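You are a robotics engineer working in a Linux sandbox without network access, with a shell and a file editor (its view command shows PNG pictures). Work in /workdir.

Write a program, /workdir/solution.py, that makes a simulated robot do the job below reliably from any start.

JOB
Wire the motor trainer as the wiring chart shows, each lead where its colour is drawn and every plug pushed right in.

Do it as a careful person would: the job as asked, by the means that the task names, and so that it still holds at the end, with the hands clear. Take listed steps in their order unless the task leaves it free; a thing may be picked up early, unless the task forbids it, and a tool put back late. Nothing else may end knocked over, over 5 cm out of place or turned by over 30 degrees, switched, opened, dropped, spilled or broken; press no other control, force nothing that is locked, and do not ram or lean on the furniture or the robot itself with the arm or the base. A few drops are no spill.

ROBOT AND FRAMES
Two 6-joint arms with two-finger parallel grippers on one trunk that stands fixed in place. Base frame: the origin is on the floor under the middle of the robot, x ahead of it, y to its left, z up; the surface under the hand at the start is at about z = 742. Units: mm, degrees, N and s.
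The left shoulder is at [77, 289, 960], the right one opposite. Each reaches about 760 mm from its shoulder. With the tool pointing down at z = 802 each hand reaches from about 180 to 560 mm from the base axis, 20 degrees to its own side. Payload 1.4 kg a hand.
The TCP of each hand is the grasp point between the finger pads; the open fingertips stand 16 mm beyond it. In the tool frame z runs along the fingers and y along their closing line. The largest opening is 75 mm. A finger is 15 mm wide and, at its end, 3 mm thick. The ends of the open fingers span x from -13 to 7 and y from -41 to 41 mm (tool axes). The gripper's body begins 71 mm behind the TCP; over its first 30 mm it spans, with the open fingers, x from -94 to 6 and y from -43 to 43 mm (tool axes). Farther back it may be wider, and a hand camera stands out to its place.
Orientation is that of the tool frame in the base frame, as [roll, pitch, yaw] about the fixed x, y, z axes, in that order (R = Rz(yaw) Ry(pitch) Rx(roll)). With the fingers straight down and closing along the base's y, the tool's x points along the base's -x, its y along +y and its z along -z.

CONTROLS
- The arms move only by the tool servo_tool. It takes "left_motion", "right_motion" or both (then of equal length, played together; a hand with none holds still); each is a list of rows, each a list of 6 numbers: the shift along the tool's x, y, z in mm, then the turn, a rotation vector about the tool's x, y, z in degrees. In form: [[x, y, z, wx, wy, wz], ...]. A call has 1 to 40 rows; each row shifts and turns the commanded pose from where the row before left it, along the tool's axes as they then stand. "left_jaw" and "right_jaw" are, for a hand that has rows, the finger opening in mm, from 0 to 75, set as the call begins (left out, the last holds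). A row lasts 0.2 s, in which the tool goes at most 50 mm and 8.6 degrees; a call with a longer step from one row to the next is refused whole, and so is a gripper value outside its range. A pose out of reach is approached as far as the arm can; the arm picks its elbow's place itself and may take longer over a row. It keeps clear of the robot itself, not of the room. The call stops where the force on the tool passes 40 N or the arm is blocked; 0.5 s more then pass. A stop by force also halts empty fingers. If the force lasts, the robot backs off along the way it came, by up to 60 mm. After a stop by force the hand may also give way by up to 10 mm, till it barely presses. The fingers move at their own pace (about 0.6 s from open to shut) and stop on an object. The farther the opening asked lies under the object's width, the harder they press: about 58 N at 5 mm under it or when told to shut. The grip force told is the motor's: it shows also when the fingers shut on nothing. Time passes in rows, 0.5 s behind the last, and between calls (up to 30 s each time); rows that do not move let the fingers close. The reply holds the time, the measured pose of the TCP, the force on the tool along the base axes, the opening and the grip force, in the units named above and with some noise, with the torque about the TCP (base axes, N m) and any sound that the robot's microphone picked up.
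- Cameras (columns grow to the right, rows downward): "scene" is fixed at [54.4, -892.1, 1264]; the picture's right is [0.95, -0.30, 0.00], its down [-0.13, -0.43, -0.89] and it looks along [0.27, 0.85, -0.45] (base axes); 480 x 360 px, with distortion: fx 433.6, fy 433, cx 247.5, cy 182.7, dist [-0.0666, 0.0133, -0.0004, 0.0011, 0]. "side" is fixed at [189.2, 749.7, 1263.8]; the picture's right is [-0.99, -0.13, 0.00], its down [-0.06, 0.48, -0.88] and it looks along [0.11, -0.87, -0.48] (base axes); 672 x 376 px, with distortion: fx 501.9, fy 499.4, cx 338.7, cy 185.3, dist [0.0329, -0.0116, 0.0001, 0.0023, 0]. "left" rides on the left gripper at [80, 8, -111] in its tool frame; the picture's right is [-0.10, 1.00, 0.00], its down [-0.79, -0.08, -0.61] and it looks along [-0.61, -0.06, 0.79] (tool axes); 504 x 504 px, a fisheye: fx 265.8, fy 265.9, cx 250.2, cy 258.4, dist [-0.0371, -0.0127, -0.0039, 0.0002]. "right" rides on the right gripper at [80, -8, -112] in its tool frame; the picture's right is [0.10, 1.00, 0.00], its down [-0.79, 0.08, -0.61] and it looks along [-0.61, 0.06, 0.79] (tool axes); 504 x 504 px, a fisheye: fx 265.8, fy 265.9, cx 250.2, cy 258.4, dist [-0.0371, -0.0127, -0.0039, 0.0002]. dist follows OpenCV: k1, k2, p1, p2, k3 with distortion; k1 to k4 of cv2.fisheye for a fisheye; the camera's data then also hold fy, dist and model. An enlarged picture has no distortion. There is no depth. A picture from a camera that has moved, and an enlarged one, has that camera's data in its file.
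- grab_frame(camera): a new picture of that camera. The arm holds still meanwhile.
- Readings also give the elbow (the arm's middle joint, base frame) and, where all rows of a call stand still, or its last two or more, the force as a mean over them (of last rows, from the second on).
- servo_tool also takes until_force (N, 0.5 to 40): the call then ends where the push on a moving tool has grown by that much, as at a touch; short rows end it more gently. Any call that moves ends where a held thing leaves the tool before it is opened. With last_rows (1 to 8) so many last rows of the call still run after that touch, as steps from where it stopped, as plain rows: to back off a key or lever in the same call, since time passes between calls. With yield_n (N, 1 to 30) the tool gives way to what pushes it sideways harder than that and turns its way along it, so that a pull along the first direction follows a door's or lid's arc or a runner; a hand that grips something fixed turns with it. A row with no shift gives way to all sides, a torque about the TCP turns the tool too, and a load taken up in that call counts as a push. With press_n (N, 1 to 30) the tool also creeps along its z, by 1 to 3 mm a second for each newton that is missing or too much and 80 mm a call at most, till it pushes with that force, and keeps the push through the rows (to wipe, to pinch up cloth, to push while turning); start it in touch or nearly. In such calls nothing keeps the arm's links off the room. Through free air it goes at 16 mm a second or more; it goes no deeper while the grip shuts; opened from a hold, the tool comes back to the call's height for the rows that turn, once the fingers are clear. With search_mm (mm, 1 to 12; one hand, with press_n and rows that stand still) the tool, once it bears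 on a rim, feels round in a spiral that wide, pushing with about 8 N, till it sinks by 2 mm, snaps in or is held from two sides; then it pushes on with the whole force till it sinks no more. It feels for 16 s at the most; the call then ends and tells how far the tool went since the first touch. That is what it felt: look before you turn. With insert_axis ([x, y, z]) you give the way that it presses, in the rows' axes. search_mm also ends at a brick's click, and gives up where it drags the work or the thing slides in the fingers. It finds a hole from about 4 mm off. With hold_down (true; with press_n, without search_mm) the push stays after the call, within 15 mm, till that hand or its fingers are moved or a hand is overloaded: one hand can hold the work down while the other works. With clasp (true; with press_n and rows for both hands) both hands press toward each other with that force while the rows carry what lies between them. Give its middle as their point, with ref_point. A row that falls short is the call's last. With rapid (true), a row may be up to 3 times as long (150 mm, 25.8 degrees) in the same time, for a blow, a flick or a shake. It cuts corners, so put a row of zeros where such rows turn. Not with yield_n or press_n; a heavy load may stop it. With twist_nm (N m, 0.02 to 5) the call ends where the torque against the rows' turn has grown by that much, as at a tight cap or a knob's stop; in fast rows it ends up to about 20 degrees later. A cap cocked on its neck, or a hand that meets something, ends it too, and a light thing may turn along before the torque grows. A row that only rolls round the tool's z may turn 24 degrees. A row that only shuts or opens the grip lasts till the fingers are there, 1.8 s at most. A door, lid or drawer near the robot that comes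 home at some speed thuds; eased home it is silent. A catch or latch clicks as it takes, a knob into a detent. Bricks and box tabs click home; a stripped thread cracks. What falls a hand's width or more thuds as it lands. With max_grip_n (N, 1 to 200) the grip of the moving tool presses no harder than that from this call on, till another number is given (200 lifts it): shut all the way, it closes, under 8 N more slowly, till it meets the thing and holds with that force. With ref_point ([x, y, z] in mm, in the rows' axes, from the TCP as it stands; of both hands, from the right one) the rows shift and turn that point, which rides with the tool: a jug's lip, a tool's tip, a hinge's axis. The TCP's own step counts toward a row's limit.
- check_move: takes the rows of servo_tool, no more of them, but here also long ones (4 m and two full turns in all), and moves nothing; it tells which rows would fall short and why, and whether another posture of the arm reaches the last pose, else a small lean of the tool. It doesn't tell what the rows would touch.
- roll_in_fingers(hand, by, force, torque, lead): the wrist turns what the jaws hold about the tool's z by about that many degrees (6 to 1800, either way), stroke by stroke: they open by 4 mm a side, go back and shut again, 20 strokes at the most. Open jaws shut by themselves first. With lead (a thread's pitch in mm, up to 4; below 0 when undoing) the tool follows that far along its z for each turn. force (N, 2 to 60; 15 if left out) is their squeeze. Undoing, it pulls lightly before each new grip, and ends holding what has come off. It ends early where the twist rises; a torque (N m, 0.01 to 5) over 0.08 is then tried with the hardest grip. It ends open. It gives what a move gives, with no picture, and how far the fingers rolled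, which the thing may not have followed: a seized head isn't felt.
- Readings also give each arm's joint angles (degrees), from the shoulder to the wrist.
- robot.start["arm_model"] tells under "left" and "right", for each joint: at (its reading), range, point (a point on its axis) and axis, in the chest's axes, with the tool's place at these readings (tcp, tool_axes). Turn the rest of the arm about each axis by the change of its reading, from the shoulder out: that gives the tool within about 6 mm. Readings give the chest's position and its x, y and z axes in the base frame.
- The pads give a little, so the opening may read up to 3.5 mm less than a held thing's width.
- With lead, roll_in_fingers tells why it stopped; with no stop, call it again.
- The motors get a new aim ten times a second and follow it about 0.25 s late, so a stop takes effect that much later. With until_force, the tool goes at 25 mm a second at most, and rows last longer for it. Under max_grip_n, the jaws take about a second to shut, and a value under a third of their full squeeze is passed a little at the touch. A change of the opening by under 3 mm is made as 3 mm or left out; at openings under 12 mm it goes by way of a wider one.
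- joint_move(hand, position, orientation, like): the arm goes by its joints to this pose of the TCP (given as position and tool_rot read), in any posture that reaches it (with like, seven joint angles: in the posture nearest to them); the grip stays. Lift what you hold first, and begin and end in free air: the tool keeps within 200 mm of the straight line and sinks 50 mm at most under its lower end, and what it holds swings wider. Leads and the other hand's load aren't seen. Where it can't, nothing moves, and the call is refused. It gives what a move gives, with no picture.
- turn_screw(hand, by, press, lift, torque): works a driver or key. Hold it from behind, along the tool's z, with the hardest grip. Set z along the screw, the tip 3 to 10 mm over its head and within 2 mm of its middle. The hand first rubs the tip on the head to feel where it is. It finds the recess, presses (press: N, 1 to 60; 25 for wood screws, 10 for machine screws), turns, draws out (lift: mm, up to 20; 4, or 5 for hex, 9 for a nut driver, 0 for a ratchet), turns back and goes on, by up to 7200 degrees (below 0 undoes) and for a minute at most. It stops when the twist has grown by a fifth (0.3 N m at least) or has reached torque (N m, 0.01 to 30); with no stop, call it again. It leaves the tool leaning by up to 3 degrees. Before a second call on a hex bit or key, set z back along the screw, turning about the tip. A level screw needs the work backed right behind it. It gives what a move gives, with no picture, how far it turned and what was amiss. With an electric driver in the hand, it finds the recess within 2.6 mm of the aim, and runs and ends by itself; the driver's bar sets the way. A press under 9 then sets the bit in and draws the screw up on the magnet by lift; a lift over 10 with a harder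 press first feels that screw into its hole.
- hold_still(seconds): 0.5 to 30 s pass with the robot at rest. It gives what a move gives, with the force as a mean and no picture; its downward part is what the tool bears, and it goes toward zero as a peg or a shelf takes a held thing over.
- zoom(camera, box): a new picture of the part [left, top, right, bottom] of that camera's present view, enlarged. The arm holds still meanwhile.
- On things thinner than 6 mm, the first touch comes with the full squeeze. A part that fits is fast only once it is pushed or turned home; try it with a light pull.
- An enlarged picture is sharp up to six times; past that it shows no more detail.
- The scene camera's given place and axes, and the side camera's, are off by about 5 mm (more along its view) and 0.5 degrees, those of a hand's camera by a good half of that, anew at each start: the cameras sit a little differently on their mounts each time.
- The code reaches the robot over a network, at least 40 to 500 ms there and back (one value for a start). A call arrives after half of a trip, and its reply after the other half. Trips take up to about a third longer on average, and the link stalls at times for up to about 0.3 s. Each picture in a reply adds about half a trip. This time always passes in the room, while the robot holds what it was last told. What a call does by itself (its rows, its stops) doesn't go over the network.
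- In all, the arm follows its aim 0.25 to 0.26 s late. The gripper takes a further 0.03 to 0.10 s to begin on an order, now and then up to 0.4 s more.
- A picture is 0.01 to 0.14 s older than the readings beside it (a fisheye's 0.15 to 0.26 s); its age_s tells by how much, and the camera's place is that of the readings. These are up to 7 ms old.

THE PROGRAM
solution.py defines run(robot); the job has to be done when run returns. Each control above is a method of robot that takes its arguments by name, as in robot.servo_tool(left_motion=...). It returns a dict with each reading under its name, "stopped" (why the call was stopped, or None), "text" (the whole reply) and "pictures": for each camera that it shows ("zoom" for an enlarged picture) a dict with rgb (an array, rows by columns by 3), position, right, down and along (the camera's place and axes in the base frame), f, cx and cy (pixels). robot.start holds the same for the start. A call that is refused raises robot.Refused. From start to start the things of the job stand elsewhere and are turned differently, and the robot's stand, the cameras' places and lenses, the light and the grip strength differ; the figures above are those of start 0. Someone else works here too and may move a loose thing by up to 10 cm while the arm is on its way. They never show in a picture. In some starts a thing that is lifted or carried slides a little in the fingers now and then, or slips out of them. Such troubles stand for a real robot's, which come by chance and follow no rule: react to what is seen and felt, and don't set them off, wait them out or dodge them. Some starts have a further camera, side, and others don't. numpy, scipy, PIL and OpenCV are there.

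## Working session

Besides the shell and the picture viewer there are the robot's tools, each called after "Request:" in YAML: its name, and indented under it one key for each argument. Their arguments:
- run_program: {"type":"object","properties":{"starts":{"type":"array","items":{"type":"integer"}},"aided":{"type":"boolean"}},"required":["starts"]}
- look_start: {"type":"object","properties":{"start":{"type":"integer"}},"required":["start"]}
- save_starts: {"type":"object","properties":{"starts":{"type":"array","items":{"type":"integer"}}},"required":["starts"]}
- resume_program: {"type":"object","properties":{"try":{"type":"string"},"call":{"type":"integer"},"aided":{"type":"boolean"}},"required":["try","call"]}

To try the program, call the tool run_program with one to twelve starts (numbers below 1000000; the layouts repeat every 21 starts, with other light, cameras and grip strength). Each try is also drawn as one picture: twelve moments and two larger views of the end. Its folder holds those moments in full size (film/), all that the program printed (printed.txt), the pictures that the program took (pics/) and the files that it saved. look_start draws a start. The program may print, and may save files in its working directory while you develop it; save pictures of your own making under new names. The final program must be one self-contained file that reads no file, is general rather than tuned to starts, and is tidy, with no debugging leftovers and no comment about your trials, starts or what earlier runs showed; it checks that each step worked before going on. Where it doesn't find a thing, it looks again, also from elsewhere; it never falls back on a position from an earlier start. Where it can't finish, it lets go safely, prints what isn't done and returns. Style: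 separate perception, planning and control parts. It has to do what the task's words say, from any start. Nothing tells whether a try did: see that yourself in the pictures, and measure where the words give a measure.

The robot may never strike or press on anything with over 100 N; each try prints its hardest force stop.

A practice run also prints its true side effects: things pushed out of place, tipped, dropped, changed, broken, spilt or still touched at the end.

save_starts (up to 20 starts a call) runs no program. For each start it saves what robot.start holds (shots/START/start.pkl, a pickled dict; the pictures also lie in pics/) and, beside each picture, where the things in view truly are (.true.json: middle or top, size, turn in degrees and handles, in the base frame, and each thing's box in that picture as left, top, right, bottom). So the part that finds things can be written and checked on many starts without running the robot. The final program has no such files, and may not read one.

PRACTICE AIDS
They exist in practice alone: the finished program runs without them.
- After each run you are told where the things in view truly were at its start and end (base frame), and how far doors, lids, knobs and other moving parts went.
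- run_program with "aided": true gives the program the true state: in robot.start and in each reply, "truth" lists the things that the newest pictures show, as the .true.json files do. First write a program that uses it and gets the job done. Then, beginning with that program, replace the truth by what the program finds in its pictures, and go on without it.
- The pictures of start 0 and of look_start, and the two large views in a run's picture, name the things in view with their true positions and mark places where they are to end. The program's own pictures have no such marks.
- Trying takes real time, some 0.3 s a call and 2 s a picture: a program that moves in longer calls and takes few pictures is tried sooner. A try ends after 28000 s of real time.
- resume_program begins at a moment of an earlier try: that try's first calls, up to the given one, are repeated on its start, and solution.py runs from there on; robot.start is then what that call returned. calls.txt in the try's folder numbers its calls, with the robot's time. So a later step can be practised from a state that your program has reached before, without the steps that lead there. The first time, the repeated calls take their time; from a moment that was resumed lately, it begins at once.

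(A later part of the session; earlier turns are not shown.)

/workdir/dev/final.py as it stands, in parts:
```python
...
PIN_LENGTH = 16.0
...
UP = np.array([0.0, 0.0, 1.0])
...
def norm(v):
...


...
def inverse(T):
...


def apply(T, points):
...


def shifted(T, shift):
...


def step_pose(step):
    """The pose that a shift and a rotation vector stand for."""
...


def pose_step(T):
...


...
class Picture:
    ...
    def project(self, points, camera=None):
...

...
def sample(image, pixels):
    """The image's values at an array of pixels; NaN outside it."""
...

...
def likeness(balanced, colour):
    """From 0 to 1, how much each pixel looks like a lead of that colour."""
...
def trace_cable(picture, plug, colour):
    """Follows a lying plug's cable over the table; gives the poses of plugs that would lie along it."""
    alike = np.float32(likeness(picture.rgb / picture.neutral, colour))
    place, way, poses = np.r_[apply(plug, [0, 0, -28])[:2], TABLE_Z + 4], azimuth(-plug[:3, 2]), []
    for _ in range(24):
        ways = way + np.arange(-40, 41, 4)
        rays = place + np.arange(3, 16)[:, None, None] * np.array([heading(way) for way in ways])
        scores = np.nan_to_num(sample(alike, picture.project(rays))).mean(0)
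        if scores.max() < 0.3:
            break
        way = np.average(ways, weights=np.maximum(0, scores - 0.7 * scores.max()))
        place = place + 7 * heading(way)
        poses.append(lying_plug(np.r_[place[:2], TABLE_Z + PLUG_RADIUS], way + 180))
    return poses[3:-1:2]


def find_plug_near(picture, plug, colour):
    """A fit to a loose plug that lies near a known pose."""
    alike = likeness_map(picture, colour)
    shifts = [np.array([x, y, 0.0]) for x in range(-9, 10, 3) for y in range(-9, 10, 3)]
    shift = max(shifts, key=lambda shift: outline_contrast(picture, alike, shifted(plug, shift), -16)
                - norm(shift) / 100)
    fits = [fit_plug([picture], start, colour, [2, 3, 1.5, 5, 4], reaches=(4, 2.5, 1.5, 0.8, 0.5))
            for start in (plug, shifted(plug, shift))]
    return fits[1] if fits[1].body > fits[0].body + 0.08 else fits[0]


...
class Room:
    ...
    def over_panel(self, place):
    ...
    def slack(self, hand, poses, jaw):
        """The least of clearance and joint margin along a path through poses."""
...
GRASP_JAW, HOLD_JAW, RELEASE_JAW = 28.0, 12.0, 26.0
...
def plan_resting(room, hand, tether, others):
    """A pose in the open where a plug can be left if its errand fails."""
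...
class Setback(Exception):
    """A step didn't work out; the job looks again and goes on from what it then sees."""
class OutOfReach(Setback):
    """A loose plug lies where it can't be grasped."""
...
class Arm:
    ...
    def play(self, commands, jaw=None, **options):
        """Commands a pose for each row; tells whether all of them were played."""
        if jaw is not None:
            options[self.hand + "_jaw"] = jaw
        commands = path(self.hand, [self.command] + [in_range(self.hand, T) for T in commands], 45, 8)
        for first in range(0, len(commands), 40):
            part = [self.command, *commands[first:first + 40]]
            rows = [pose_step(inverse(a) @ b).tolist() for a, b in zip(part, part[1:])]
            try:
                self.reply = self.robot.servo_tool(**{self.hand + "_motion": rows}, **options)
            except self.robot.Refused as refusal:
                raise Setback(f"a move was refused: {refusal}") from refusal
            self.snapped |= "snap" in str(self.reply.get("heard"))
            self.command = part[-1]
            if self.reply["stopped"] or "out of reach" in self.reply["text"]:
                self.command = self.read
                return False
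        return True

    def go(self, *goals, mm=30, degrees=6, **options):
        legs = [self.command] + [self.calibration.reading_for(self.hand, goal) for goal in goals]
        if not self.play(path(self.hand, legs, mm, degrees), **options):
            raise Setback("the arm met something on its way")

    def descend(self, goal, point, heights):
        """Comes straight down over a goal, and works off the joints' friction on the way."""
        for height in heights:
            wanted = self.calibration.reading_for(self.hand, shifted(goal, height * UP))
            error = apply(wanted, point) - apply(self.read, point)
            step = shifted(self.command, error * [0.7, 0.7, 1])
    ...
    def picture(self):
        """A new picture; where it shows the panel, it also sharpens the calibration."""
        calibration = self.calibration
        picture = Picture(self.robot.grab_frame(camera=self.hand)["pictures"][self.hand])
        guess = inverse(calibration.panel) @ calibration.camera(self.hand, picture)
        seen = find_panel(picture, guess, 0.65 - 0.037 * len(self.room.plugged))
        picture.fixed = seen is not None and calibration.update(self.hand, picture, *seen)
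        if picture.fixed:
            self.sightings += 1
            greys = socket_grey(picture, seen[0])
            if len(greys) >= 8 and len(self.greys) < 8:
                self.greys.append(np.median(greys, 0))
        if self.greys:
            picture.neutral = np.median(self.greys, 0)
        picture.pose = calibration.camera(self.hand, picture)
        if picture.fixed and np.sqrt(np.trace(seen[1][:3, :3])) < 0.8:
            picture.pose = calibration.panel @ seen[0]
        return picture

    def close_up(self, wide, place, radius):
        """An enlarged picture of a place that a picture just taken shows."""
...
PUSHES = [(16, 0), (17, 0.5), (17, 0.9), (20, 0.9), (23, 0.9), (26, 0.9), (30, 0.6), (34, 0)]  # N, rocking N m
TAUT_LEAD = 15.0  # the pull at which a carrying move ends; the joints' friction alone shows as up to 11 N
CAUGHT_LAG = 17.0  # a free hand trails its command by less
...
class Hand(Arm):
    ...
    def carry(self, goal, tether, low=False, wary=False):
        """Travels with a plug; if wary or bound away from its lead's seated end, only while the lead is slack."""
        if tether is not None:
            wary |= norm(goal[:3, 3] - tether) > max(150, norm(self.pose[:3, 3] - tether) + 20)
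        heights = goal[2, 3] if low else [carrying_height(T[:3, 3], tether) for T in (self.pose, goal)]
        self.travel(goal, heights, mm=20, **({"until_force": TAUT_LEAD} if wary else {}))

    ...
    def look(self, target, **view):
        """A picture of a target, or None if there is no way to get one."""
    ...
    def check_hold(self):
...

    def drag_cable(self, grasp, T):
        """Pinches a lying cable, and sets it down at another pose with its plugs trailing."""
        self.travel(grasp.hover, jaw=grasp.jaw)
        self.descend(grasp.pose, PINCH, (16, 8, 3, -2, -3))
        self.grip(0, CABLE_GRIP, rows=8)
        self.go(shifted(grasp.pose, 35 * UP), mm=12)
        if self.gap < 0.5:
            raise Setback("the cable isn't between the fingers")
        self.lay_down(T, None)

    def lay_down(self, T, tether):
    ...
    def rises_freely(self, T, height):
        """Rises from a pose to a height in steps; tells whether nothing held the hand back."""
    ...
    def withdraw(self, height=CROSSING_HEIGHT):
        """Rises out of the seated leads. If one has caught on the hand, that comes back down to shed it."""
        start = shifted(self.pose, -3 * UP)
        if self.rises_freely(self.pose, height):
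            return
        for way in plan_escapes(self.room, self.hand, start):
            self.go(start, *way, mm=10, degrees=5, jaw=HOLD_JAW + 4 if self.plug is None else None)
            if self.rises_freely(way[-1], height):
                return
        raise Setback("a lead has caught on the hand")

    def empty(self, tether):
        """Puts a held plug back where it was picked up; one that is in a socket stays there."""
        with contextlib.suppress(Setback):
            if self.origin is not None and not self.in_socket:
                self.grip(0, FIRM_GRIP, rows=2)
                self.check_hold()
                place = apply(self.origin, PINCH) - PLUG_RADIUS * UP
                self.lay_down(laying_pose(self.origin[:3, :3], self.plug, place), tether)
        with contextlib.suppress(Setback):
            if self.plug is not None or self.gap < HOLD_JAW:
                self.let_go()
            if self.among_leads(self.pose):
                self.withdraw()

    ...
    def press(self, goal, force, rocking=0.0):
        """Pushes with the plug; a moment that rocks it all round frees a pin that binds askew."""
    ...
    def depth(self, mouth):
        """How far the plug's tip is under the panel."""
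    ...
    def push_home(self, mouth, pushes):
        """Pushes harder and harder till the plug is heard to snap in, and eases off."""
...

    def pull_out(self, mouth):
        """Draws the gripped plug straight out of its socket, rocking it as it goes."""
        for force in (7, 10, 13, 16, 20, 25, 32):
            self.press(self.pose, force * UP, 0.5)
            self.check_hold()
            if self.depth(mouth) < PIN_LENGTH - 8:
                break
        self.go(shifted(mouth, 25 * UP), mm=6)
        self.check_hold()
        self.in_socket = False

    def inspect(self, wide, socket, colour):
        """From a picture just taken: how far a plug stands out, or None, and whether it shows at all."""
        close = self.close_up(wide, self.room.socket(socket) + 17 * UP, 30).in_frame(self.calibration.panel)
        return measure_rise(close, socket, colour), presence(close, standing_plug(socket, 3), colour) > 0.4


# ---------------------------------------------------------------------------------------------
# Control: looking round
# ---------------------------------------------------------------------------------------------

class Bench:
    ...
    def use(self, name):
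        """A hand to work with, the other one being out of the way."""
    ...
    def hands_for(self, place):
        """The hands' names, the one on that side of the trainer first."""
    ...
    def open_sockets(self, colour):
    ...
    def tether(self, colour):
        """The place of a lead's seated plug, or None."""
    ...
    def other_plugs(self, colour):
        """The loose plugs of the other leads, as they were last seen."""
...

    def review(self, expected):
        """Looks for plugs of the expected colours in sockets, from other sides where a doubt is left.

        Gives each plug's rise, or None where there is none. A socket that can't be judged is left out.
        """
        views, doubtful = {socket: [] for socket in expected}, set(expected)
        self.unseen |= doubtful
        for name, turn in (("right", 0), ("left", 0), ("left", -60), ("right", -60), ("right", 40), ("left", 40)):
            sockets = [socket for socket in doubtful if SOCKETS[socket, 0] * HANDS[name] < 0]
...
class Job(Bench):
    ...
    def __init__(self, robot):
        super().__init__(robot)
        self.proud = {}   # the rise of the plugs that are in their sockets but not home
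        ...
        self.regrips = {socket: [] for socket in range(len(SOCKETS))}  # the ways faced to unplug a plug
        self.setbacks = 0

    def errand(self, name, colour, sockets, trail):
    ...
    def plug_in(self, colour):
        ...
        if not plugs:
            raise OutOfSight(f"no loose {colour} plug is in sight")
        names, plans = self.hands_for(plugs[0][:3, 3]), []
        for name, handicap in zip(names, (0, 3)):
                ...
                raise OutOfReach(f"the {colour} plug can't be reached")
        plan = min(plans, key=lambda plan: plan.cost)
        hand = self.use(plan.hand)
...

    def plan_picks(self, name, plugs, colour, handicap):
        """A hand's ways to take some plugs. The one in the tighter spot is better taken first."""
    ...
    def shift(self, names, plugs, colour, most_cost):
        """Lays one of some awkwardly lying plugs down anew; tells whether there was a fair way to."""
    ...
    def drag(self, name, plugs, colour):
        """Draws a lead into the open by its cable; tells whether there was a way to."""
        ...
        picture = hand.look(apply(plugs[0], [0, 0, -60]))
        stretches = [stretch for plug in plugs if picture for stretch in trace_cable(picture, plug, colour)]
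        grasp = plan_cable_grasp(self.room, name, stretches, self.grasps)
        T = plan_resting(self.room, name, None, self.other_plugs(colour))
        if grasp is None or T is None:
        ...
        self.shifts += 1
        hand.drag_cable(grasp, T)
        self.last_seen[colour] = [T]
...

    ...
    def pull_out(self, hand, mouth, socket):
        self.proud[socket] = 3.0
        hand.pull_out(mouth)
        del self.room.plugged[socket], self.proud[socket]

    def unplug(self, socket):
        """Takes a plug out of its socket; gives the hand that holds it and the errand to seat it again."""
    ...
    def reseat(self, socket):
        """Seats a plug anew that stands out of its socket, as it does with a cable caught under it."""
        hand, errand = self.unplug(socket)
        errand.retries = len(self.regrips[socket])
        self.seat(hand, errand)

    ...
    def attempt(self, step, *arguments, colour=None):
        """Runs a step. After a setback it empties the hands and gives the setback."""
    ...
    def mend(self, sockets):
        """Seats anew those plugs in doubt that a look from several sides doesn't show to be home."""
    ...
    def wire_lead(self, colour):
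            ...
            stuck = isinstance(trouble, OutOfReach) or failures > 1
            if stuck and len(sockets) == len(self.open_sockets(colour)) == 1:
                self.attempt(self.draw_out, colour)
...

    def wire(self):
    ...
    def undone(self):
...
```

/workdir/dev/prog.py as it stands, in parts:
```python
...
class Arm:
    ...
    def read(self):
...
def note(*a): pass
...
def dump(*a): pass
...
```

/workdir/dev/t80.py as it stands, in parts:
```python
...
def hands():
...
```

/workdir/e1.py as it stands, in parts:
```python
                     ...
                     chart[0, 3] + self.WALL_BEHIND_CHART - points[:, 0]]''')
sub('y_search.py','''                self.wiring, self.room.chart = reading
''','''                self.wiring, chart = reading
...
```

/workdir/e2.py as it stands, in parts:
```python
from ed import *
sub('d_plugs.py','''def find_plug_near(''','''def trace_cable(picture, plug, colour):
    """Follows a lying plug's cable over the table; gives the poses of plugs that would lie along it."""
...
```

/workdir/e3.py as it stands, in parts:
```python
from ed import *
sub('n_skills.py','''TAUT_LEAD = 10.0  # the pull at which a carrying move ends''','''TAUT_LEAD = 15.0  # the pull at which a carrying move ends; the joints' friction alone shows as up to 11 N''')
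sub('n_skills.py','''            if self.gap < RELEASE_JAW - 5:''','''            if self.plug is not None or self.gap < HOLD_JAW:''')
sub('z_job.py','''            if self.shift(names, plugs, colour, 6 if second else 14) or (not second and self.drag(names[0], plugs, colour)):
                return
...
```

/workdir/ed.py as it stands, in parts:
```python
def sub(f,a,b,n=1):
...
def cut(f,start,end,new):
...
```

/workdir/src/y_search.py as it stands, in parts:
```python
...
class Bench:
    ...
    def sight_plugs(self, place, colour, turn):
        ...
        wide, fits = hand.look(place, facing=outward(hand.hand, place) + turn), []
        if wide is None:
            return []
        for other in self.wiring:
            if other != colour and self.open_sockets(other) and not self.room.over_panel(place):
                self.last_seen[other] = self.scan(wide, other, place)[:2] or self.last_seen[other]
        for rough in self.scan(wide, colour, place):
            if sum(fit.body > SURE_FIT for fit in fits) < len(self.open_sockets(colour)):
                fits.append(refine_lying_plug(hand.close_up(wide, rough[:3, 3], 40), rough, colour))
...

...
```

```bash
cd /workdir; cat stub.py; echo ----; cat stub_exp.py; cat > dev/exp.py <<'EOF'
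import numpy as np
def run(robot):
    def show(tag,r):
        print(tag, r['right_position'], r['right_tool_rot'], r['stopped'], [l for l in r['text'].split('\n') if 'reach' in l or 'command' in l])
    z=[[0,0,0,0,0,0]]
    show('start',robot.servo_tool(right_motion=z*3))
    # tool x = -base x: toward the body
    r=robot.servo_tool(right_motion=[[0,0,20,0,0,0]]*3); show('down',r)
    r=robot.servo_tool(right_motion=[[20,0,0,0,0,0]]*14); show('in',r); print(r['text'])
    show('still',robot.servo_tool(right_motion=z*3))
    for i in range(7):
        show('back',robot.servo_tool(right_motion=[[-20,0,0,0,0,0]]*2))
    # in and out again within one call
    r=robot.servo_tool(right_motion=[[20,0,0,0,0,0]]*14+[[-20,0,0,0,0,0]]*14); show('inout',r)
    show('still',robot.servo_tool(right_motion=z*3))
EOF
cp dev/exp.py solution.py
```

```text
import sys; sys.path.insert(0,'/workdir/dev')
import harness
def run(robot):
    harness.go(robot)
----
import sys; sys.path.insert(0,'/workdir/dev')
import importlib, exp
def run(robot):
    exp.run(robot)
```

Request:
run_program:
  starts: [0]

```text
start 0: the program ran to its end; ended at 23 s after 13 calls; force stops 0; side effects: none; picture: runs/055_start0/film.png
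truly, at the start (base frame, mm): red patch lead middle [292.0, 246.0, 745.0]; red plug middle [250.0, 156.0, 748.0], turned 162.0 degrees; red plug middle [290.0, 151.0, 748.0], turned 164.0 degrees; black patch lead middle [350.0, 220.0, 745.0]; black plug middle [329.0, 126.0, 748.0], turned -4.0 degrees; black plug middle [371.0, 125.0, 748.0], turned 2.0 degrees; yellow patch lead middle [534.0, 247.0, 745.0]; yellow plug middle [467.0, 177.0, 748.0], turned -29.0 degrees; yellow plug middle [503.0, 155.0, 748.0], turned -29.0 degrees; green patch lead middle [274.0, -375.0, 745.0]; green plug middle [234.0, -287.0, 748.0], turned -169.0 degrees; green plug middle [275.0, -278.0, 748.0], turned 13.0 degrees; blue patch lead middle [358.0, -416.0, 745.0]; blue plug middle [352.0, -319.0, 748.0], turned -9.0 degrees; blue plug middle [393.0, -326.0, 748.0], turned 170.0 degrees; orange patch lead middle [425.0, -369.0, 745.0]
truly, at the end (base frame, mm): red patch lead middle [292.0, 246.0, 745.0]; red plug middle [250.0, 156.0, 748.0], turned 162.0 degrees; red plug middle [290.0, 151.0, 748.0], turned 164.0 degrees; black patch lead middle [350.0, 220.0, 745.0]; black plug middle [329.0, 126.0, 748.0], turned -4.0 degrees; black plug middle [371.0, 125.0, 748.0], turned 2.0 degrees; yellow patch lead middle [534.0, 247.0, 745.0]; yellow plug middle [467.0, 177.0, 748.0], turned -29.0 degrees; yellow plug middle [503.0, 155.0, 748.0], turned -29.0 degrees; green patch lead middle [274.0, -375.0, 745.0]; green plug middle [234.0, -287.0, 748.0], turned -169.0 degrees; green plug middle [275.0, -278.0, 748.0], turned 13.0 degrees; blue patch lead middle [358.0, -416.0, 745.0]; blue plug middle [352.0, -319.0, 748.0], turned -9.0 degrees; blue plug middle [393.0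, -326.0, 748.0], turned 170.0 degrees; orange patch lead middle [425.0, -369.0, 745.0]
start [332.6, -211.4, 978.9] [179.7, -0.1, -180.0] None []
down [333.1, -211.0, 921.2] [179.7, 0.2, -180.0] None []
in [128.8, -210.2, 919.8] [179.3, -0.1, -179.8] None ["right hand out of reach, approached as far as the arm can: row 11 (row 11: the arm would meet the robot's body; short by 15.0 mm and 0.0 degrees)"]
clock: 5.5
left_position: [319.4, 97.2, 979.5]
left_tool_rot: [-179.7, 0.1, 179.8]
left_force: [-0.4, 0.0, 0.5]
left_moment: [0.02, 0.01, -0.01]
left_finger_gap: 75.0
left_finger_force: 0.2
left_joint angles: [33.7, 20.4, 0.0, 80.6, 78.7, 89.8, 33.5]
left_elbow: [153.0, 238.1, 1208.1]
right_position: [128.8, -210.2, 919.8]
right_tool_rot: [179.3, -0.1, -179.8]
right_force: [1.9, -0.5, 0.4]
right_moment: [0.04, 0.02, 0.05]
right_finger_gap: 75.0
right_finger_force: 0.0
right_joint angles: [37.8, -28.9, 0.0, 139.7, 68.8, 89.4, 37.6]
right_elbow: [-25.2, -366.0, 1191.1]
right hand out of reach, approached as far as the arm can: row 11 (row 11: the arm would meet the robot's body; short by 15.0 mm and 0.0 degrees)
right joints allow a turn about the tool's z of: [0.0, -20.0]
chest position: [0.0, 0.1, 959.9]
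chest axes: [[1.0, 0.0, 0.0], [0.0, 1.0, 0.0], [0.0, 0.0, 1.0]]
still [128.7, -210.2, 919.8] [179.3, -0.1, -179.8] None []
back [164.3, -211.7, 918.1] [179.7, -0.5, 180.0] None []
back [204.4, -211.3, 918.0] [179.7, -0.4, 180.0] None []
back [244.5, -211.6, 919.0] [179.8, -0.4, -179.9] None []
back [284.0, -211.1, 918.7] [179.8, -0.4, 180.0] None []
back [326.4, -210.1, 918.2] [179.7, 0.0, 180.0] None []
back [365.8, -209.9, 918.6] [179.7, 0.0, 180.0] None []
back [405.8, -209.7, 918.7] [179.8, 0.1, 180.0] None []
inout [405.4, -210.3, 918.8] [179.8, 0.0, 180.0] None []
still [405.8, -210.4, 918.9] [179.7, 0.1, 180.0] None []
```

```bash
cd /workdir; grep -h " STOP " runs/0[2345]*/log.txt | sed -E 's/^ *[0-9]+ STOP (left|right) //; s/row [0-9]+/row N/; s/\((left|right) hand\)//; s/\[[^]]*\]$//; s/[0-9.]+ (N|mm)/X \1/g' | sort | uniq -c | sort -rn | cut -c1-330; grep -n "^import\|^from" src/a_geometry.py; grep -n "def pose_step" -A12 src/a_geometry.py
```

```text
     67 stopped in row N : the force on the tool changed by as much as was asked; the commanded pose now lies on the row's line, as far along as the tool got 
     48 stopped in row N : the arm was blocked; the commanded pose is now the measured one 
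     37 stopped in row N : the held thing left the tool; the commanded pose is now the measured one 
     23 stopped in row N : the force on the tool passed its limit at X N (the readings are from after the stop); the commanded pose is now the measured one 
     14 None 
      5 stopped in row N : the arm was blocked (hand on something outside); the commanded pose is now the measured one 
9:import contextlib
10:import copy
11:import functools
12:import itertools
13:from dataclasses import dataclass
15:import cv2
16:import numpy as np
17:from scipy.optimize import least_squares, linear_sum_assignment
18:from scipy.spatial.transform import Rotation
126:def pose_step(T):
127-    return np.r_[T[:3, 3], rot_vector(T[:3, :3])]
128-
129-
130-# ---------------------------------------------------------------------------------------------
131-# The arms' kinematics
132-# ---------------------------------------------------------------------------------------------
133-
134-HANDS = {"left": 1, "right": -1}
135-UPPER_ARM, FOREARM, WRIST_LINK, ELBOW_OFFSET = 264.0, 252.2, 73.8, 13.77
136-WRIST_TO_TCP = np.array([44.0, 0.0, 166.4])
137-JOINT_MIN = np.array([-148.0, -88.0, 25.0, -88.0, 2.0, -118.0])
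138-JOINT_MAX = np.array([173.0, 118.0, 175.0, 88.0, 178.0, 118.0])
```

```bash
cd /workdir; cp dev/final049.py solution.py; cat ed.py; cat build.py; git status 2>/dev/null | head -3; diff <(python3 - <<'EOF'
print(open('/workdir/dev/prog.py').read(),end='')
EOF
) dev/prog054.py && echo same; grep -n "def in_range" -A14 src/a_geometry.py; grep -n "def step_pose" -A4 src/a_geometry.py
```

```text
def sub(f,a,b,n=1):
    f='/workdir/src/'+f if '/' not in f else f
    s=open(f).read(); assert a in s,(f,a); open(f,'w').write(s.replace(a,b,n))
def cut(f,start,end,new):
    f='/workdir/src/'+f if '/' not in f else f
    s=open(f).read(); i=s.index(start); j=s.index(end,i) if end else len(s); open(f,'w').write(s[:i]+new+s[j:])
import glob,sys,re
src=''.join(open(f).read() for f in sorted(glob.glob('/workdir/src/[a-z]_*.py')))
open('/workdir/dev/prog.py','w').write(src+'\n\ndef note(*a): pass\ndef show(*a,**k): pass\ndef checkpoint(*a): pass\ndef dump(*a): pass\ndef context(**k): pass\ndef setback(*a): pass\ndef true_rise(*a): pass\n')
final=''.join(l for l in src.splitlines(True) if not l.rstrip().endswith('#dev'))
open('/workdir/dev/final.py','w').write(final)
same
188:def in_range(hand, T, margin=0.0):
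189-    """A pose as it is, or what becomes of it where the joints' ranges end."""
190-    q = joints_for(hand, T)
191-    if joint_margin(q) >= margin:
192-        return T
193-    q += max(0.0, JOINT_MIN[2] + margin - q[2]) * np.array([0, -0.5, 1, -0.5, 0, 0])
194-    return forward(hand, np.clip(q, JOINT_MIN + margin, JOINT_MAX - margin))
195-
196-
197-def eased(hand, T):
198-    """A pose at the same place, turned as far as the joints' ranges demand."""
199-    for _ in range(6):
200-        T = pose(in_range(hand, T, 8)[:3, :3], T[:3, 3])
201-    return T
202-
121:def step_pose(step):
122-    """The pose that a shift and a rotation vector stand for."""
123-    return pose(rot(step[3:6]), step[:3])
124-
125-
```

```bash
cd /workdir; cat > dev/exp.py <<'EOF'
import numpy as np
def run(robot):
    def show(tag,r):
        print(tag, r['right_position'], r['right_tool_rot'], r['right_force'], r['stopped'])
    z=[[0,0,0,0,0,0]]
    robot.servo_tool(right_motion=z*4,right_jaw=0)
    robot.servo_tool(right_motion=[[-20,-8,0,0,0,0]]*10)
    robot.servo_tool(right_motion=[[0,0,20,0,0,0]]*8)
    for step in ([0,0,3,0,0,0],[0,0,20,0,0,0],[0,2,8,0,0,3]):
        robot.servo_tool(right_motion=[[0,0,-10,0,0,0]]); 
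        show('ref',robot.servo_tool(right_motion=[[0,0,10,0,0,0]]+z*2))
        r=robot.servo_tool(right_motion=[step]*(40 if step[2]<5 else 15),until_force=15); show('stop',r)
        show('still',robot.servo_tool(right_motion=z*3))
        n=int(r['stopped'].split('row ')[1].split()[0])
        s=np.array(step,float)
        from scipy.spatial.transform import Rotation as R
        back=np.r_[-R.from_rotvec(-s[3:],degrees=True).apply(s[:3]),-s[3:]].tolist()
        robot.servo_tool(right_motion=[back]*(n-1))
        robot.servo_tool(right_motion=[[0,0,-10,0,0,0]]); 
        show('back %d'%(n-1),robot.servo_tool(right_motion=[[0,0,10,0,0,0]]+z*2))
EOF
cp stub_exp.py solution.py
```

```text
(no output)
```

Request:
run_program:
  starts: [0]

```text
start 0: the program ran to its end; ended at 43 s after 24 calls; force stops 0; side effects: none; picture: runs/056_start0/film.png
truly, at the start (base frame, mm): red patch lead middle [292.0, 246.0, 745.0]; red plug middle [250.0, 156.0, 748.0], turned 162.0 degrees; red plug middle [290.0, 151.0, 748.0], turned 164.0 degrees; black patch lead middle [350.0, 220.0, 745.0]; black plug middle [329.0, 126.0, 748.0], turned -4.0 degrees; black plug middle [371.0, 125.0, 748.0], turned 2.0 degrees; yellow patch lead middle [534.0, 247.0, 745.0]; yellow plug middle [467.0, 177.0, 748.0], turned -29.0 degrees; yellow plug middle [503.0, 155.0, 748.0], turned -29.0 degrees; green patch lead middle [274.0, -375.0, 745.0]; green plug middle [234.0, -287.0, 748.0], turned -169.0 degrees; green plug middle [275.0, -278.0, 748.0], turned 13.0 degrees; blue patch lead middle [358.0, -416.0, 745.0]; blue plug middle [352.0, -319.0, 748.0], turned -9.0 degrees; blue plug middle [393.0, -326.0, 748.0], turned 170.0 degrees; orange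 patch lead middle [425.0, -369.0, 745.0]
truly, at the end (base frame, mm): red patch lead middle [292.0, 246.0, 745.0]; red plug middle [250.0, 156.0, 748.0], turned 162.0 degrees; red plug middle [290.0, 151.0, 748.0], turned 164.0 degrees; black patch lead middle [350.0, 220.0, 745.0]; black plug middle [329.0, 126.0, 748.0], turned -4.0 degrees; black plug middle [371.0, 125.0, 748.0], turned 2.0 degrees; yellow patch lead middle [534.0, 247.0, 745.0]; yellow plug middle [467.0, 177.0, 748.0], turned -29.0 degrees; yellow plug middle [503.0, 155.0, 748.0], turned -29.0 degrees; green patch lead middle [274.0, -375.0, 745.0]; green plug middle [234.0, -287.0, 748.0], turned -169.0 degrees; green plug middle [275.0, -278.0, 748.0], turned 13.0 degrees; blue patch lead middle [358.0, -416.0, 745.0]; blue plug middle [352.0, -319.0, 748.0], turned -9.0 degrees; blue plug middle [393.0, -326.0, 748.0], turned 170.0 degrees; orange patch lead middle [425.0, -369.0, 745.0]
ref [473.7, -252.8, 876.2] [178.9, 9.9, 179.9] [-8.0, -1.0, 7.3] None
stop [478.2, -251.9, 875.9] [178.7, 12.0, 180.0] [-1.9, -1.5, 0.4] stopped in row 13 (right hand): the arm was blocked (forearm on something outside); the commanded pose is now the measured one
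still [478.4, -251.9, 875.8] [178.7, 12.0, 180.0] [-2.6, -0.3, 1.6] None
back 12 [473.2, -252.1, 906.4] [178.7, 12.0, -180.0] [-0.2, -0.3, 0.4] None
ref [472.2, -252.6, 905.7] [178.7, 11.8, -180.0] [0.0, -0.1, 0.9] None
stop [477.0, -251.4, 874.5] [178.5, 11.8, -179.8] [-0.7, -0.5, 0.8] stopped in row 4 (right hand): the force on the tool changed by as much as was asked; the commanded pose now lies on the row's line, as far along as the tool got
still [477.4, -251.4, 874.6] [178.5, 11.9, -179.8] [-0.6, 0.1, 0.0] None
back 3 [468.7, -252.7, 935.7] [178.4, 13.0, -179.9] [0.9, 0.1, -0.3] None
ref [468.0, -252.8, 935.0] [178.4, 12.8, -179.9] [-0.7, -0.3, 0.6] None
stop [479.8, -226.5, 877.3] [172.1, 9.1, 150.2] [0.3, -0.1, 0.1] stopped in row 12 (right hand): the force on the tool changed by as much as was asked; the commanded pose now lies on the row's line, as far along as the tool got
still [479.8, -226.5, 877.3] [172.1, 9.1, 150.2] [0.4, 1.1, 0.0] None
back 11 [459.4, -252.8, 961.5] [178.6, 12.5, -176.4] [1.1, 0.7, 1.0] None
```

```bash
cd /workdir; cp dev/final049.py solution.py; cat > /tmp/e.py <<'EOF'
from ed import *
sub('a_geometry.py','import itertools\n','import itertools\nimport re\n')
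sub('m_arm.py','''            self.command = part[-1]
            if self.reply["stopped"] or "out of reach" in self.reply["text"]:
                self.command = self.read
                note("STOP", self.hand, self.reply["stopped"], self.force)  #dev
                return False
        return True
''','''            self.command = part[-1]
            if self.reply["stopped"] or "out of reach" in self.reply["text"]:
                self.command = self.last_command(part)
                note("STOP", self.hand, self.reply["stopped"], self.force, pose_step(inverse(self.read) @ self.command))  #dev
                return False
        return True

    def last_command(self, commands):
        """What the arm still aims at after a call that ended early: where it is, or how far a row could go."""
        short = re.search(r"\\(row (\\d+):.*?short by ([\\d.]+) mm", self.reply["text"])
        if self.reply["stopped"] or not short:
            return self.read
        before, after = commands[int(short[1]) - 1], commands[int(short[1])]
        step = pose_step(inverse(before) @ after)
        return before @ step_pose(step * max(0.0, 1 - float(short[2]) / max(norm(step[:3]), 1.0)))
''')
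sub('n_skills.py','''        """Travels with a plug; if wary or bound away from its lead's seated end, only while the lead is slack."""
        if tether is not None:
''','''        """Travels with a plug, and where its lead may come taut only as long as that is slack.

        So it may on a way from the lead's seated end, and when the lead lay among the seated ones.
        """
        wary |= self.origin is not None and self.room.over_panel(self.origin[:3, 3])
        if tether is not None:
''')
sub('n_skills.py','''            self.go(start, *way, mm=10, degrees=5, jaw=HOLD_JAW + 4 if self.plug is None else None)
            if self.rises_freely(way[-1], height):
                return
''','''            with contextlib.suppress(Setback):
                self.go(start, *way, mm=10, degrees=5, jaw=HOLD_JAW + 4 if self.plug is None else None,
                        until_force=TAUT_LEAD)
                if self.rises_freely(way[-1], height):
                    return
''')
sub('n_skills.py','''    def drag_cable(self, grasp, T):''','''    def drag_cable(self, grasp, T, tether):''')
sub('n_skills.py','''        self.lay_down(T, None)
''','''        self.lay_down(T, tether)
''')
cut('n_skills.py','    def pull_out(self, mouth):','    def inspect(','''    def pull_out(self, mouth):
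        """Draws the gripped plug straight out of its socket, rocking it as it goes; tells whether it came.

        A plug that rises but still holds the hand back is lifting the trainer, which is set down again.
        """
        for force in (7, 10, 13, 16, 20, 25, 32):
            self.press(self.pose, force * UP, 0.5)
            self.check_hold()
            if self.depth(mouth) < PIN_LENGTH - 8:
                break
        note("  pulled", force, self.lag)  #dev
        if force > TAUT_LEAD and self.lag > CAUGHT_LAG:
            self.push_home(mouth, PUSHES[:1])
            return False
        self.go(shifted(mouth, 25 * UP), mm=6)
        self.check_hold()
        self.in_socket = False
        return True

''')
sub('d_plugs.py','''    return poses[3:-1:2]
''','''    return poses


def is_crossed(picture, plug, colour, others):
    """Whether a lead of another colour passes over a lying plug or over the near part of its cable."""
    stretches = [(plug, np.arange(-30, 14))] + [(T, np.arange(0, 8)) for T in trace_cable(picture, plug, colour)]
    spots = np.concatenate([[apply(T, np.outer(np.arange(-2.5, 3, 0.5), [0, 1, 0]) + z * UP) for z in along]
                            for T, along in stretches])
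    balanced = sample(picture.rgb, picture.project(spots)) / picture.neutral
    covered = likeness(balanced, colour).mean(1) < 0.25
    note("  crossed", len(stretches), [(other, round(float((covered * likeness(balanced, other).mean(1)).max()), 2)) for other in others])  #dev
    return any((covered & (likeness(balanced, other).mean(1) > 0.4)).any() for other in others)
''')
sub('y_search.py','''    def review(self, expected):''','''    def lies_under(self, plug, colour):
        """Whether a loose lead lies across a plug or its cable, and would be carried off with it."""
        behind = apply(plug, [0, 0, -45])
        others = [other for other in self.wiring if other != "black" and len(self.open_sockets(other)) == 2
                  and any(norm(seen[:3, 3] - behind) < 200 for seen in self.last_seen[other])]
        hand = self.use(self.hands_for(behind)[0])
        wide = hand.look(behind) if others else None
        if wide is not None: dump("crossed", hand.close_up(wide, behind, 75), plug, colour, others)  #dev
        return wide is not None and is_crossed(hand.close_up(wide, behind, 75), plug, colour, others)

    def review(self, expected):''')
sub('z_job.py','''        self.setbacks = 0
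''','''        self.drawn = set()  # the leads that were to be drawn into the open by their seated end
        self.fast = set()   # those with a plug that holds too fast to be pulled out
        self.setbacks = 0
''')
cut('z_job.py','        names, plans = self.hands_for(plugs[0]','        plan = min(plans','''        drawable = self.tether(colour) is not None and colour not in self.fast
        if drawable and colour not in self.drawn and self.lies_under(plugs[0], colour):
            raise OutOfReach(f"the {colour} plug lies under another lead")
        names, plans = self.hands_for(plugs[0][:3, 3]), []
        for name, handicap in zip(names, (0, 3)):
            if all(plan.grasp.cost > 6 for plan in plans):
                plans += self.plan_picks(name, plugs, colour, handicap)
        if all(plan.grasp.cost > (7 if colour in self.fast else 12) + 4 * self.shifts for plan in plans):
            if (self.shift(names, plugs, colour, 6 if drawable or colour in self.fast else 10 + 8 * self.shifts)
                    or (not drawable and self.drag(names[0], plugs, colour))):
                return
            if not plans or (drawable and not self.shifts):
                self.shifts += 1
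                raise OutOfReach(f"the {colour} plug can't be reached")
''')
sub('z_job.py','''for stretch in trace_cable(picture, plug, colour)]''','''
                     for stretch in trace_cable(picture, plug, colour)[3:-1:2]]''')
sub('z_job.py','if picture \n','if picture\n')
sub('z_job.py','''T = plan_resting(self.room, name, None, self.other_plugs(colour))''','''T = plan_resting(self.room, name, self.tether(colour), self.other_plugs(colour))''')
sub('z_job.py','hand.drag_cable(grasp, T)','hand.drag_cable(grasp, T, self.tether(colour))')
sub('z_job.py','''        hand.pull_out(mouth)
''','''        if not hand.pull_out(mouth):
            self.fast.add(self.room.plugged[socket])
            raise Setback("the plug doesn't come out")
''')
sub('z_job.py','''        hand, errand = self.unplug(socket)
        self.last_seen[colour] = []
''','''        self.drawn.add(colour)
        hand, errand = self.unplug(socket)
        self.last_seen[colour] = []
''')
sub('z_job.py','''            if stuck and len(sockets) == len(self.open_sockets(colour)) == 1:''','''            if stuck and colour not in self.fast and len(sockets) == len(self.open_sockets(colour)) == 1:''')
EOF
PYTHONPATH=/workdir python3 /tmp/e.py && python3 build.py && python3 dev/lint.py dev/final.py; grep -n "def sample" -A12 src/*.py | cut -d- -f3-; grep -n "def apply" -A4 src/a_geometry.py; ls runs/054_start192/ck | tr '\n' ' ' | cut -c1-400; ls runs/054_start204/ck | tr '\n' ' '
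```

```text
unused globals []
unused members []
unknown attrs {'fun', 'jac', 'x'}
long [] lines 2341
src/b_panel.py:55:def sample(image, pixels):
    """The image's values at an array of pixels; NaN outside it."""
    pixels = np.asarray(pixels, np.float32)
    grid = pixels if pixels.ndim == 3 else pixels.reshape(1, -1, 2)
    values = cv2.remap(image, grid, None, cv2.INTER_LINEAR, borderValue=[np.nan] * 4)
    return values.reshape(pixels.shape[:-1] + image.shape[2:])


def plane_grid(half_x, half_y, step):
    x, y = np.meshgrid(np.arange(-half_x, half_x, step), np.arange(-half_y, half_y, step))
    return np.stack([x, y, np.zeros_like(x)], -1).astype(float)


114:def apply(T, points):
115-    return np.asarray(points, float) @ T[:3, :3].T + T[:3, 3]
116-
117-
118-def shifted(T, shift):
0025.pkl 0040.pkl 0052.pkl 0076.pkl 0089.pkl 0107.pkl 0141.pkl 0155.pkl 0167.pkl 0193.pkl 0206.pkl 0224.pkl 0248.pkl 0262.pkl 0274.pkl 0298.pkl 0311.pkl 0326.pkl 0350.pkl 0365.pkl 0378.pkl 0403.pkl 0419.pkl 0442.pkl 0480.pkl 0504.pkl 0529.pkl 0532.pkl 0552.pkl 0577.pkl 0590.pkl 0615.pkl 0641.pkl 0674.pkl 0694.pkl 0709.pkl 0721.pkl 0741.pkl 0774.pkl 0794.pkl 0831.pkl 0844.pkl 0874.pkl 0887.pkl 0900
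0025.pkl 0044.pkl 0059.pkl 0083.pkl 0096.pkl 0109.pkl 0136.pkl 0150.pkl 0162.pkl 0197.pkl 0210.pkl 0231.pkl 0256.pkl 0270.pkl 0282.pkl 0306.pkl 0319.pkl 0331.pkl 0355.pkl 0370.pkl 0382.pkl 0409.pkl 0422.pkl 0435.pkl 0457.pkl 0520.pkl 0545.pkl 0557.pkl 0583.pkl 0598.pkl 0610.pkl 0636.pkl 0657.pkl 0671.pkl 0683.pkl 0706.pkl 0720.pkl 0732.pkl 0757.pkl 0779.pkl 0819.pkl 0838.pkl 0864.pkl 0906.pkl 0928.pkl 0941.pkl 0976.pkl 0992.pkl 1008.pkl 1024.pkl 1039.pkl 1058.pkl 1101.pkl 1116.pkl 1174.pkl 1189.pkl 1205.pkl 1224.pkl 1269.pkl 1295.pkl 1346.pkl 
```

```bash
cd /workdir; cat > /tmp/e.py <<'EOF'
from ed import *
cut('y_search.py','        if wide is not None: dump("crossed"','    def review(','''        if wide is None:
            return False
        close = hand.close_up(wide, behind, 75)
        dump("crossed", close, plug, colour, others)  #dev
        return is_crossed(close, plug, colour, others)

''')
EOF
PYTHONPATH=/workdir python3 /tmp/e.py && python3 build.py; cat > dev/exp.py <<'EOF'
import harness, prog
def run(robot):
    t=robot.start['clock']
    def finish(job):
        job.wire(); [job.attempt(h.park) for h in job.hands.values()]; prog.note('GIVEUP',job.undone())
    def a(job,R):
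        job.drawn,job.fast=set(),set(); finish(job)
    def b(job,R):
        job.drawn,job.fast=set(),set(); job.attempt(job.draw_out,'orange'); job.mend(job.wiring['orange']); finish(job)
    if t<700: harness.go(robot,resume='/workdir/runs/054_start192/ck/0403.pkl',then=a)
    else: harness.go(robot,resume='/workdir/runs/054_start204/ck/0819.pkl',then=b)
EOF
cp stub_exp.py solution.py
```

```text
(no output)
```

Request:
resume_program:
  try: "054_start192"
  call: 403

```text
start 192: the program ran to its end; ended at 1158 s after 359 calls; force stops 0; side effects: none; picture: runs/057_start192/film.png
truly, at the start (base frame, mm): red patch lead middle [320.0, 318.0, 745.0]; red plug middle [308.0, 222.0, 748.0], turned 6.0 degrees; red plug middle [349.0, 226.0, 748.0], turned 6.0 degrees; black patch lead middle [421.0, 268.0, 745.0]; black plug middle [388.0, 177.0, 748.0], turned -6.0 degrees; black plug middle [429.0, 172.0, 748.0], turned 169.0 degrees; yellow patch lead middle [545.0, 288.0, 745.0]; yellow plug middle [499.0, 203.0, 748.0], turned -14.0 degrees; yellow plug middle [539.0, 192.0, 748.0], turned -14.0 degrees; green patch lead middle [377.0, -335.0, 746.0]; green plug middle [316.0, -252.0, 748.0], turned 25.0 degrees; green plug middle [359.0, -247.0, 748.0], turned 28.0 degrees; blue patch lead middle [429.0, -326.0, 746.0]; blue plug middle [400.0, -241.0, 748.0], turned -140.0 degrees; blue plug middle [438.0, -222.0, 748.0], turned -175.0 degrees; orange patch lead middle [515.0, -321.0, 745.0]
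truly, at the end (base frame, mm): red patch lead middle [467.0, 14.0, 822.0]; red plug middle [457.0, -8.0, 803.0], turned -3.0 degrees; red plug middle [451.0, 88.0, 803.0], turned -132.0 degrees; black patch lead middle [464.0, -13.0, 829.0]; black plug middle [413.0, -6.0, 803.0], turned 87.0 degrees; black plug middle [448.0, 48.0, 803.0], turned -138.0 degrees; yellow patch lead middle [322.0, 39.0, 824.0]; yellow plug middle [353.0, -2.0, 803.0], turned -96.0 degrees; yellow plug middle [359.0, 94.0, 803.0], turned -85.0 degrees; green patch lead middle [395.0, -21.0, 853.0]; green plug middle [350.0, -48.0, 803.0], turned -27.0 degrees; green plug middle [357.0, 54.0, 803.0], turned -14.0 degrees; blue patch lead middle [386.0, -45.0, 871.0]; blue plug middle [347.0, -104.0, 803.0], turned -36.0 degrees; blue plug middle [454.0, -54.0, 803.0], turned 119.0 degrees; orange patch lead middle [351.0, -70.0, 868.0]
```

Request:
resume_program:
  try: "054_start204"
  call: 819

```text
start 204: the program ran to its end; ended at 1770 s after 213 calls; force stops 0; side effects: none; picture: runs/058_start204/film.png
truly, at the start (base frame, mm): red patch lead middle [285.0, 281.0, 745.0]; red plug middle [270.0, 185.0, 748.0], turned 4.0 degrees; red plug middle [312.0, 187.0, 748.0], turned 4.0 degrees; black patch lead middle [404.0, 308.0, 745.0]; black plug middle [361.0, 221.0, 748.0], turned 154.0 degrees; black plug middle [402.0, 211.0, 748.0], turned -11.0 degrees; yellow patch lead middle [455.0, 312.0, 746.0]; yellow plug middle [450.0, 214.0, 748.0], turned 6.0 degrees; yellow plug middle [491.0, 222.0, 748.0], turned 13.0 degrees; green patch lead middle [247.0, -337.0, 745.0]; green plug middle [228.0, -242.0, 748.0], turned 178.0 degrees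; green plug middle [270.0, -243.0, 748.0], turned -1.0 degrees; blue patch lead middle [333.0, -361.0, 745.0]; blue plug middle [326.0, -264.0, 748.0], turned -8.0 degrees; blue plug middle [368.0, -270.0, 748.0], turned 171.0 degrees; orange patch lead middle [427.0, -343.0, 745.0]
truly, at the end (base frame, mm): red patch lead middle [411.0, -36.0, 822.0]; red plug middle [442.0, 18.0, 803.0], turned 27.0 degrees; red plug middle [418.0, -75.0, 803.0], turned -114.0 degrees; black patch lead middle [369.0, -23.0, 819.0]; black plug middle [377.0, -59.0, 803.0], turned 131.0 degrees; black plug middle [427.0, -19.0, 803.0], turned -30.0 degrees; yellow patch lead middle [319.0, -14.0, 817.0]; yellow plug middle [321.0, -38.0, 803.0], turned 128.0 degrees; yellow plug middle [356.0, 52.0, 803.0], turned -92.0 degrees; green patch lead middle [322.0, -16.0, 826.0]; green plug middle [342.0, 15.0, 803.0], turned 139.0 degrees; green plug middle [305.0, -81.0, 803.0], turned -53.0 degrees; blue patch lead middle [343.0, -119.0, 849.0]; blue plug middle [402.0, -118.0, 803.0], turned 162.0 degrees; blue plug middle [284.0, -133.0, 803.0], turned -33.0 degrees; orange patch lead middle [337.0, -154.0, 880.0]
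```

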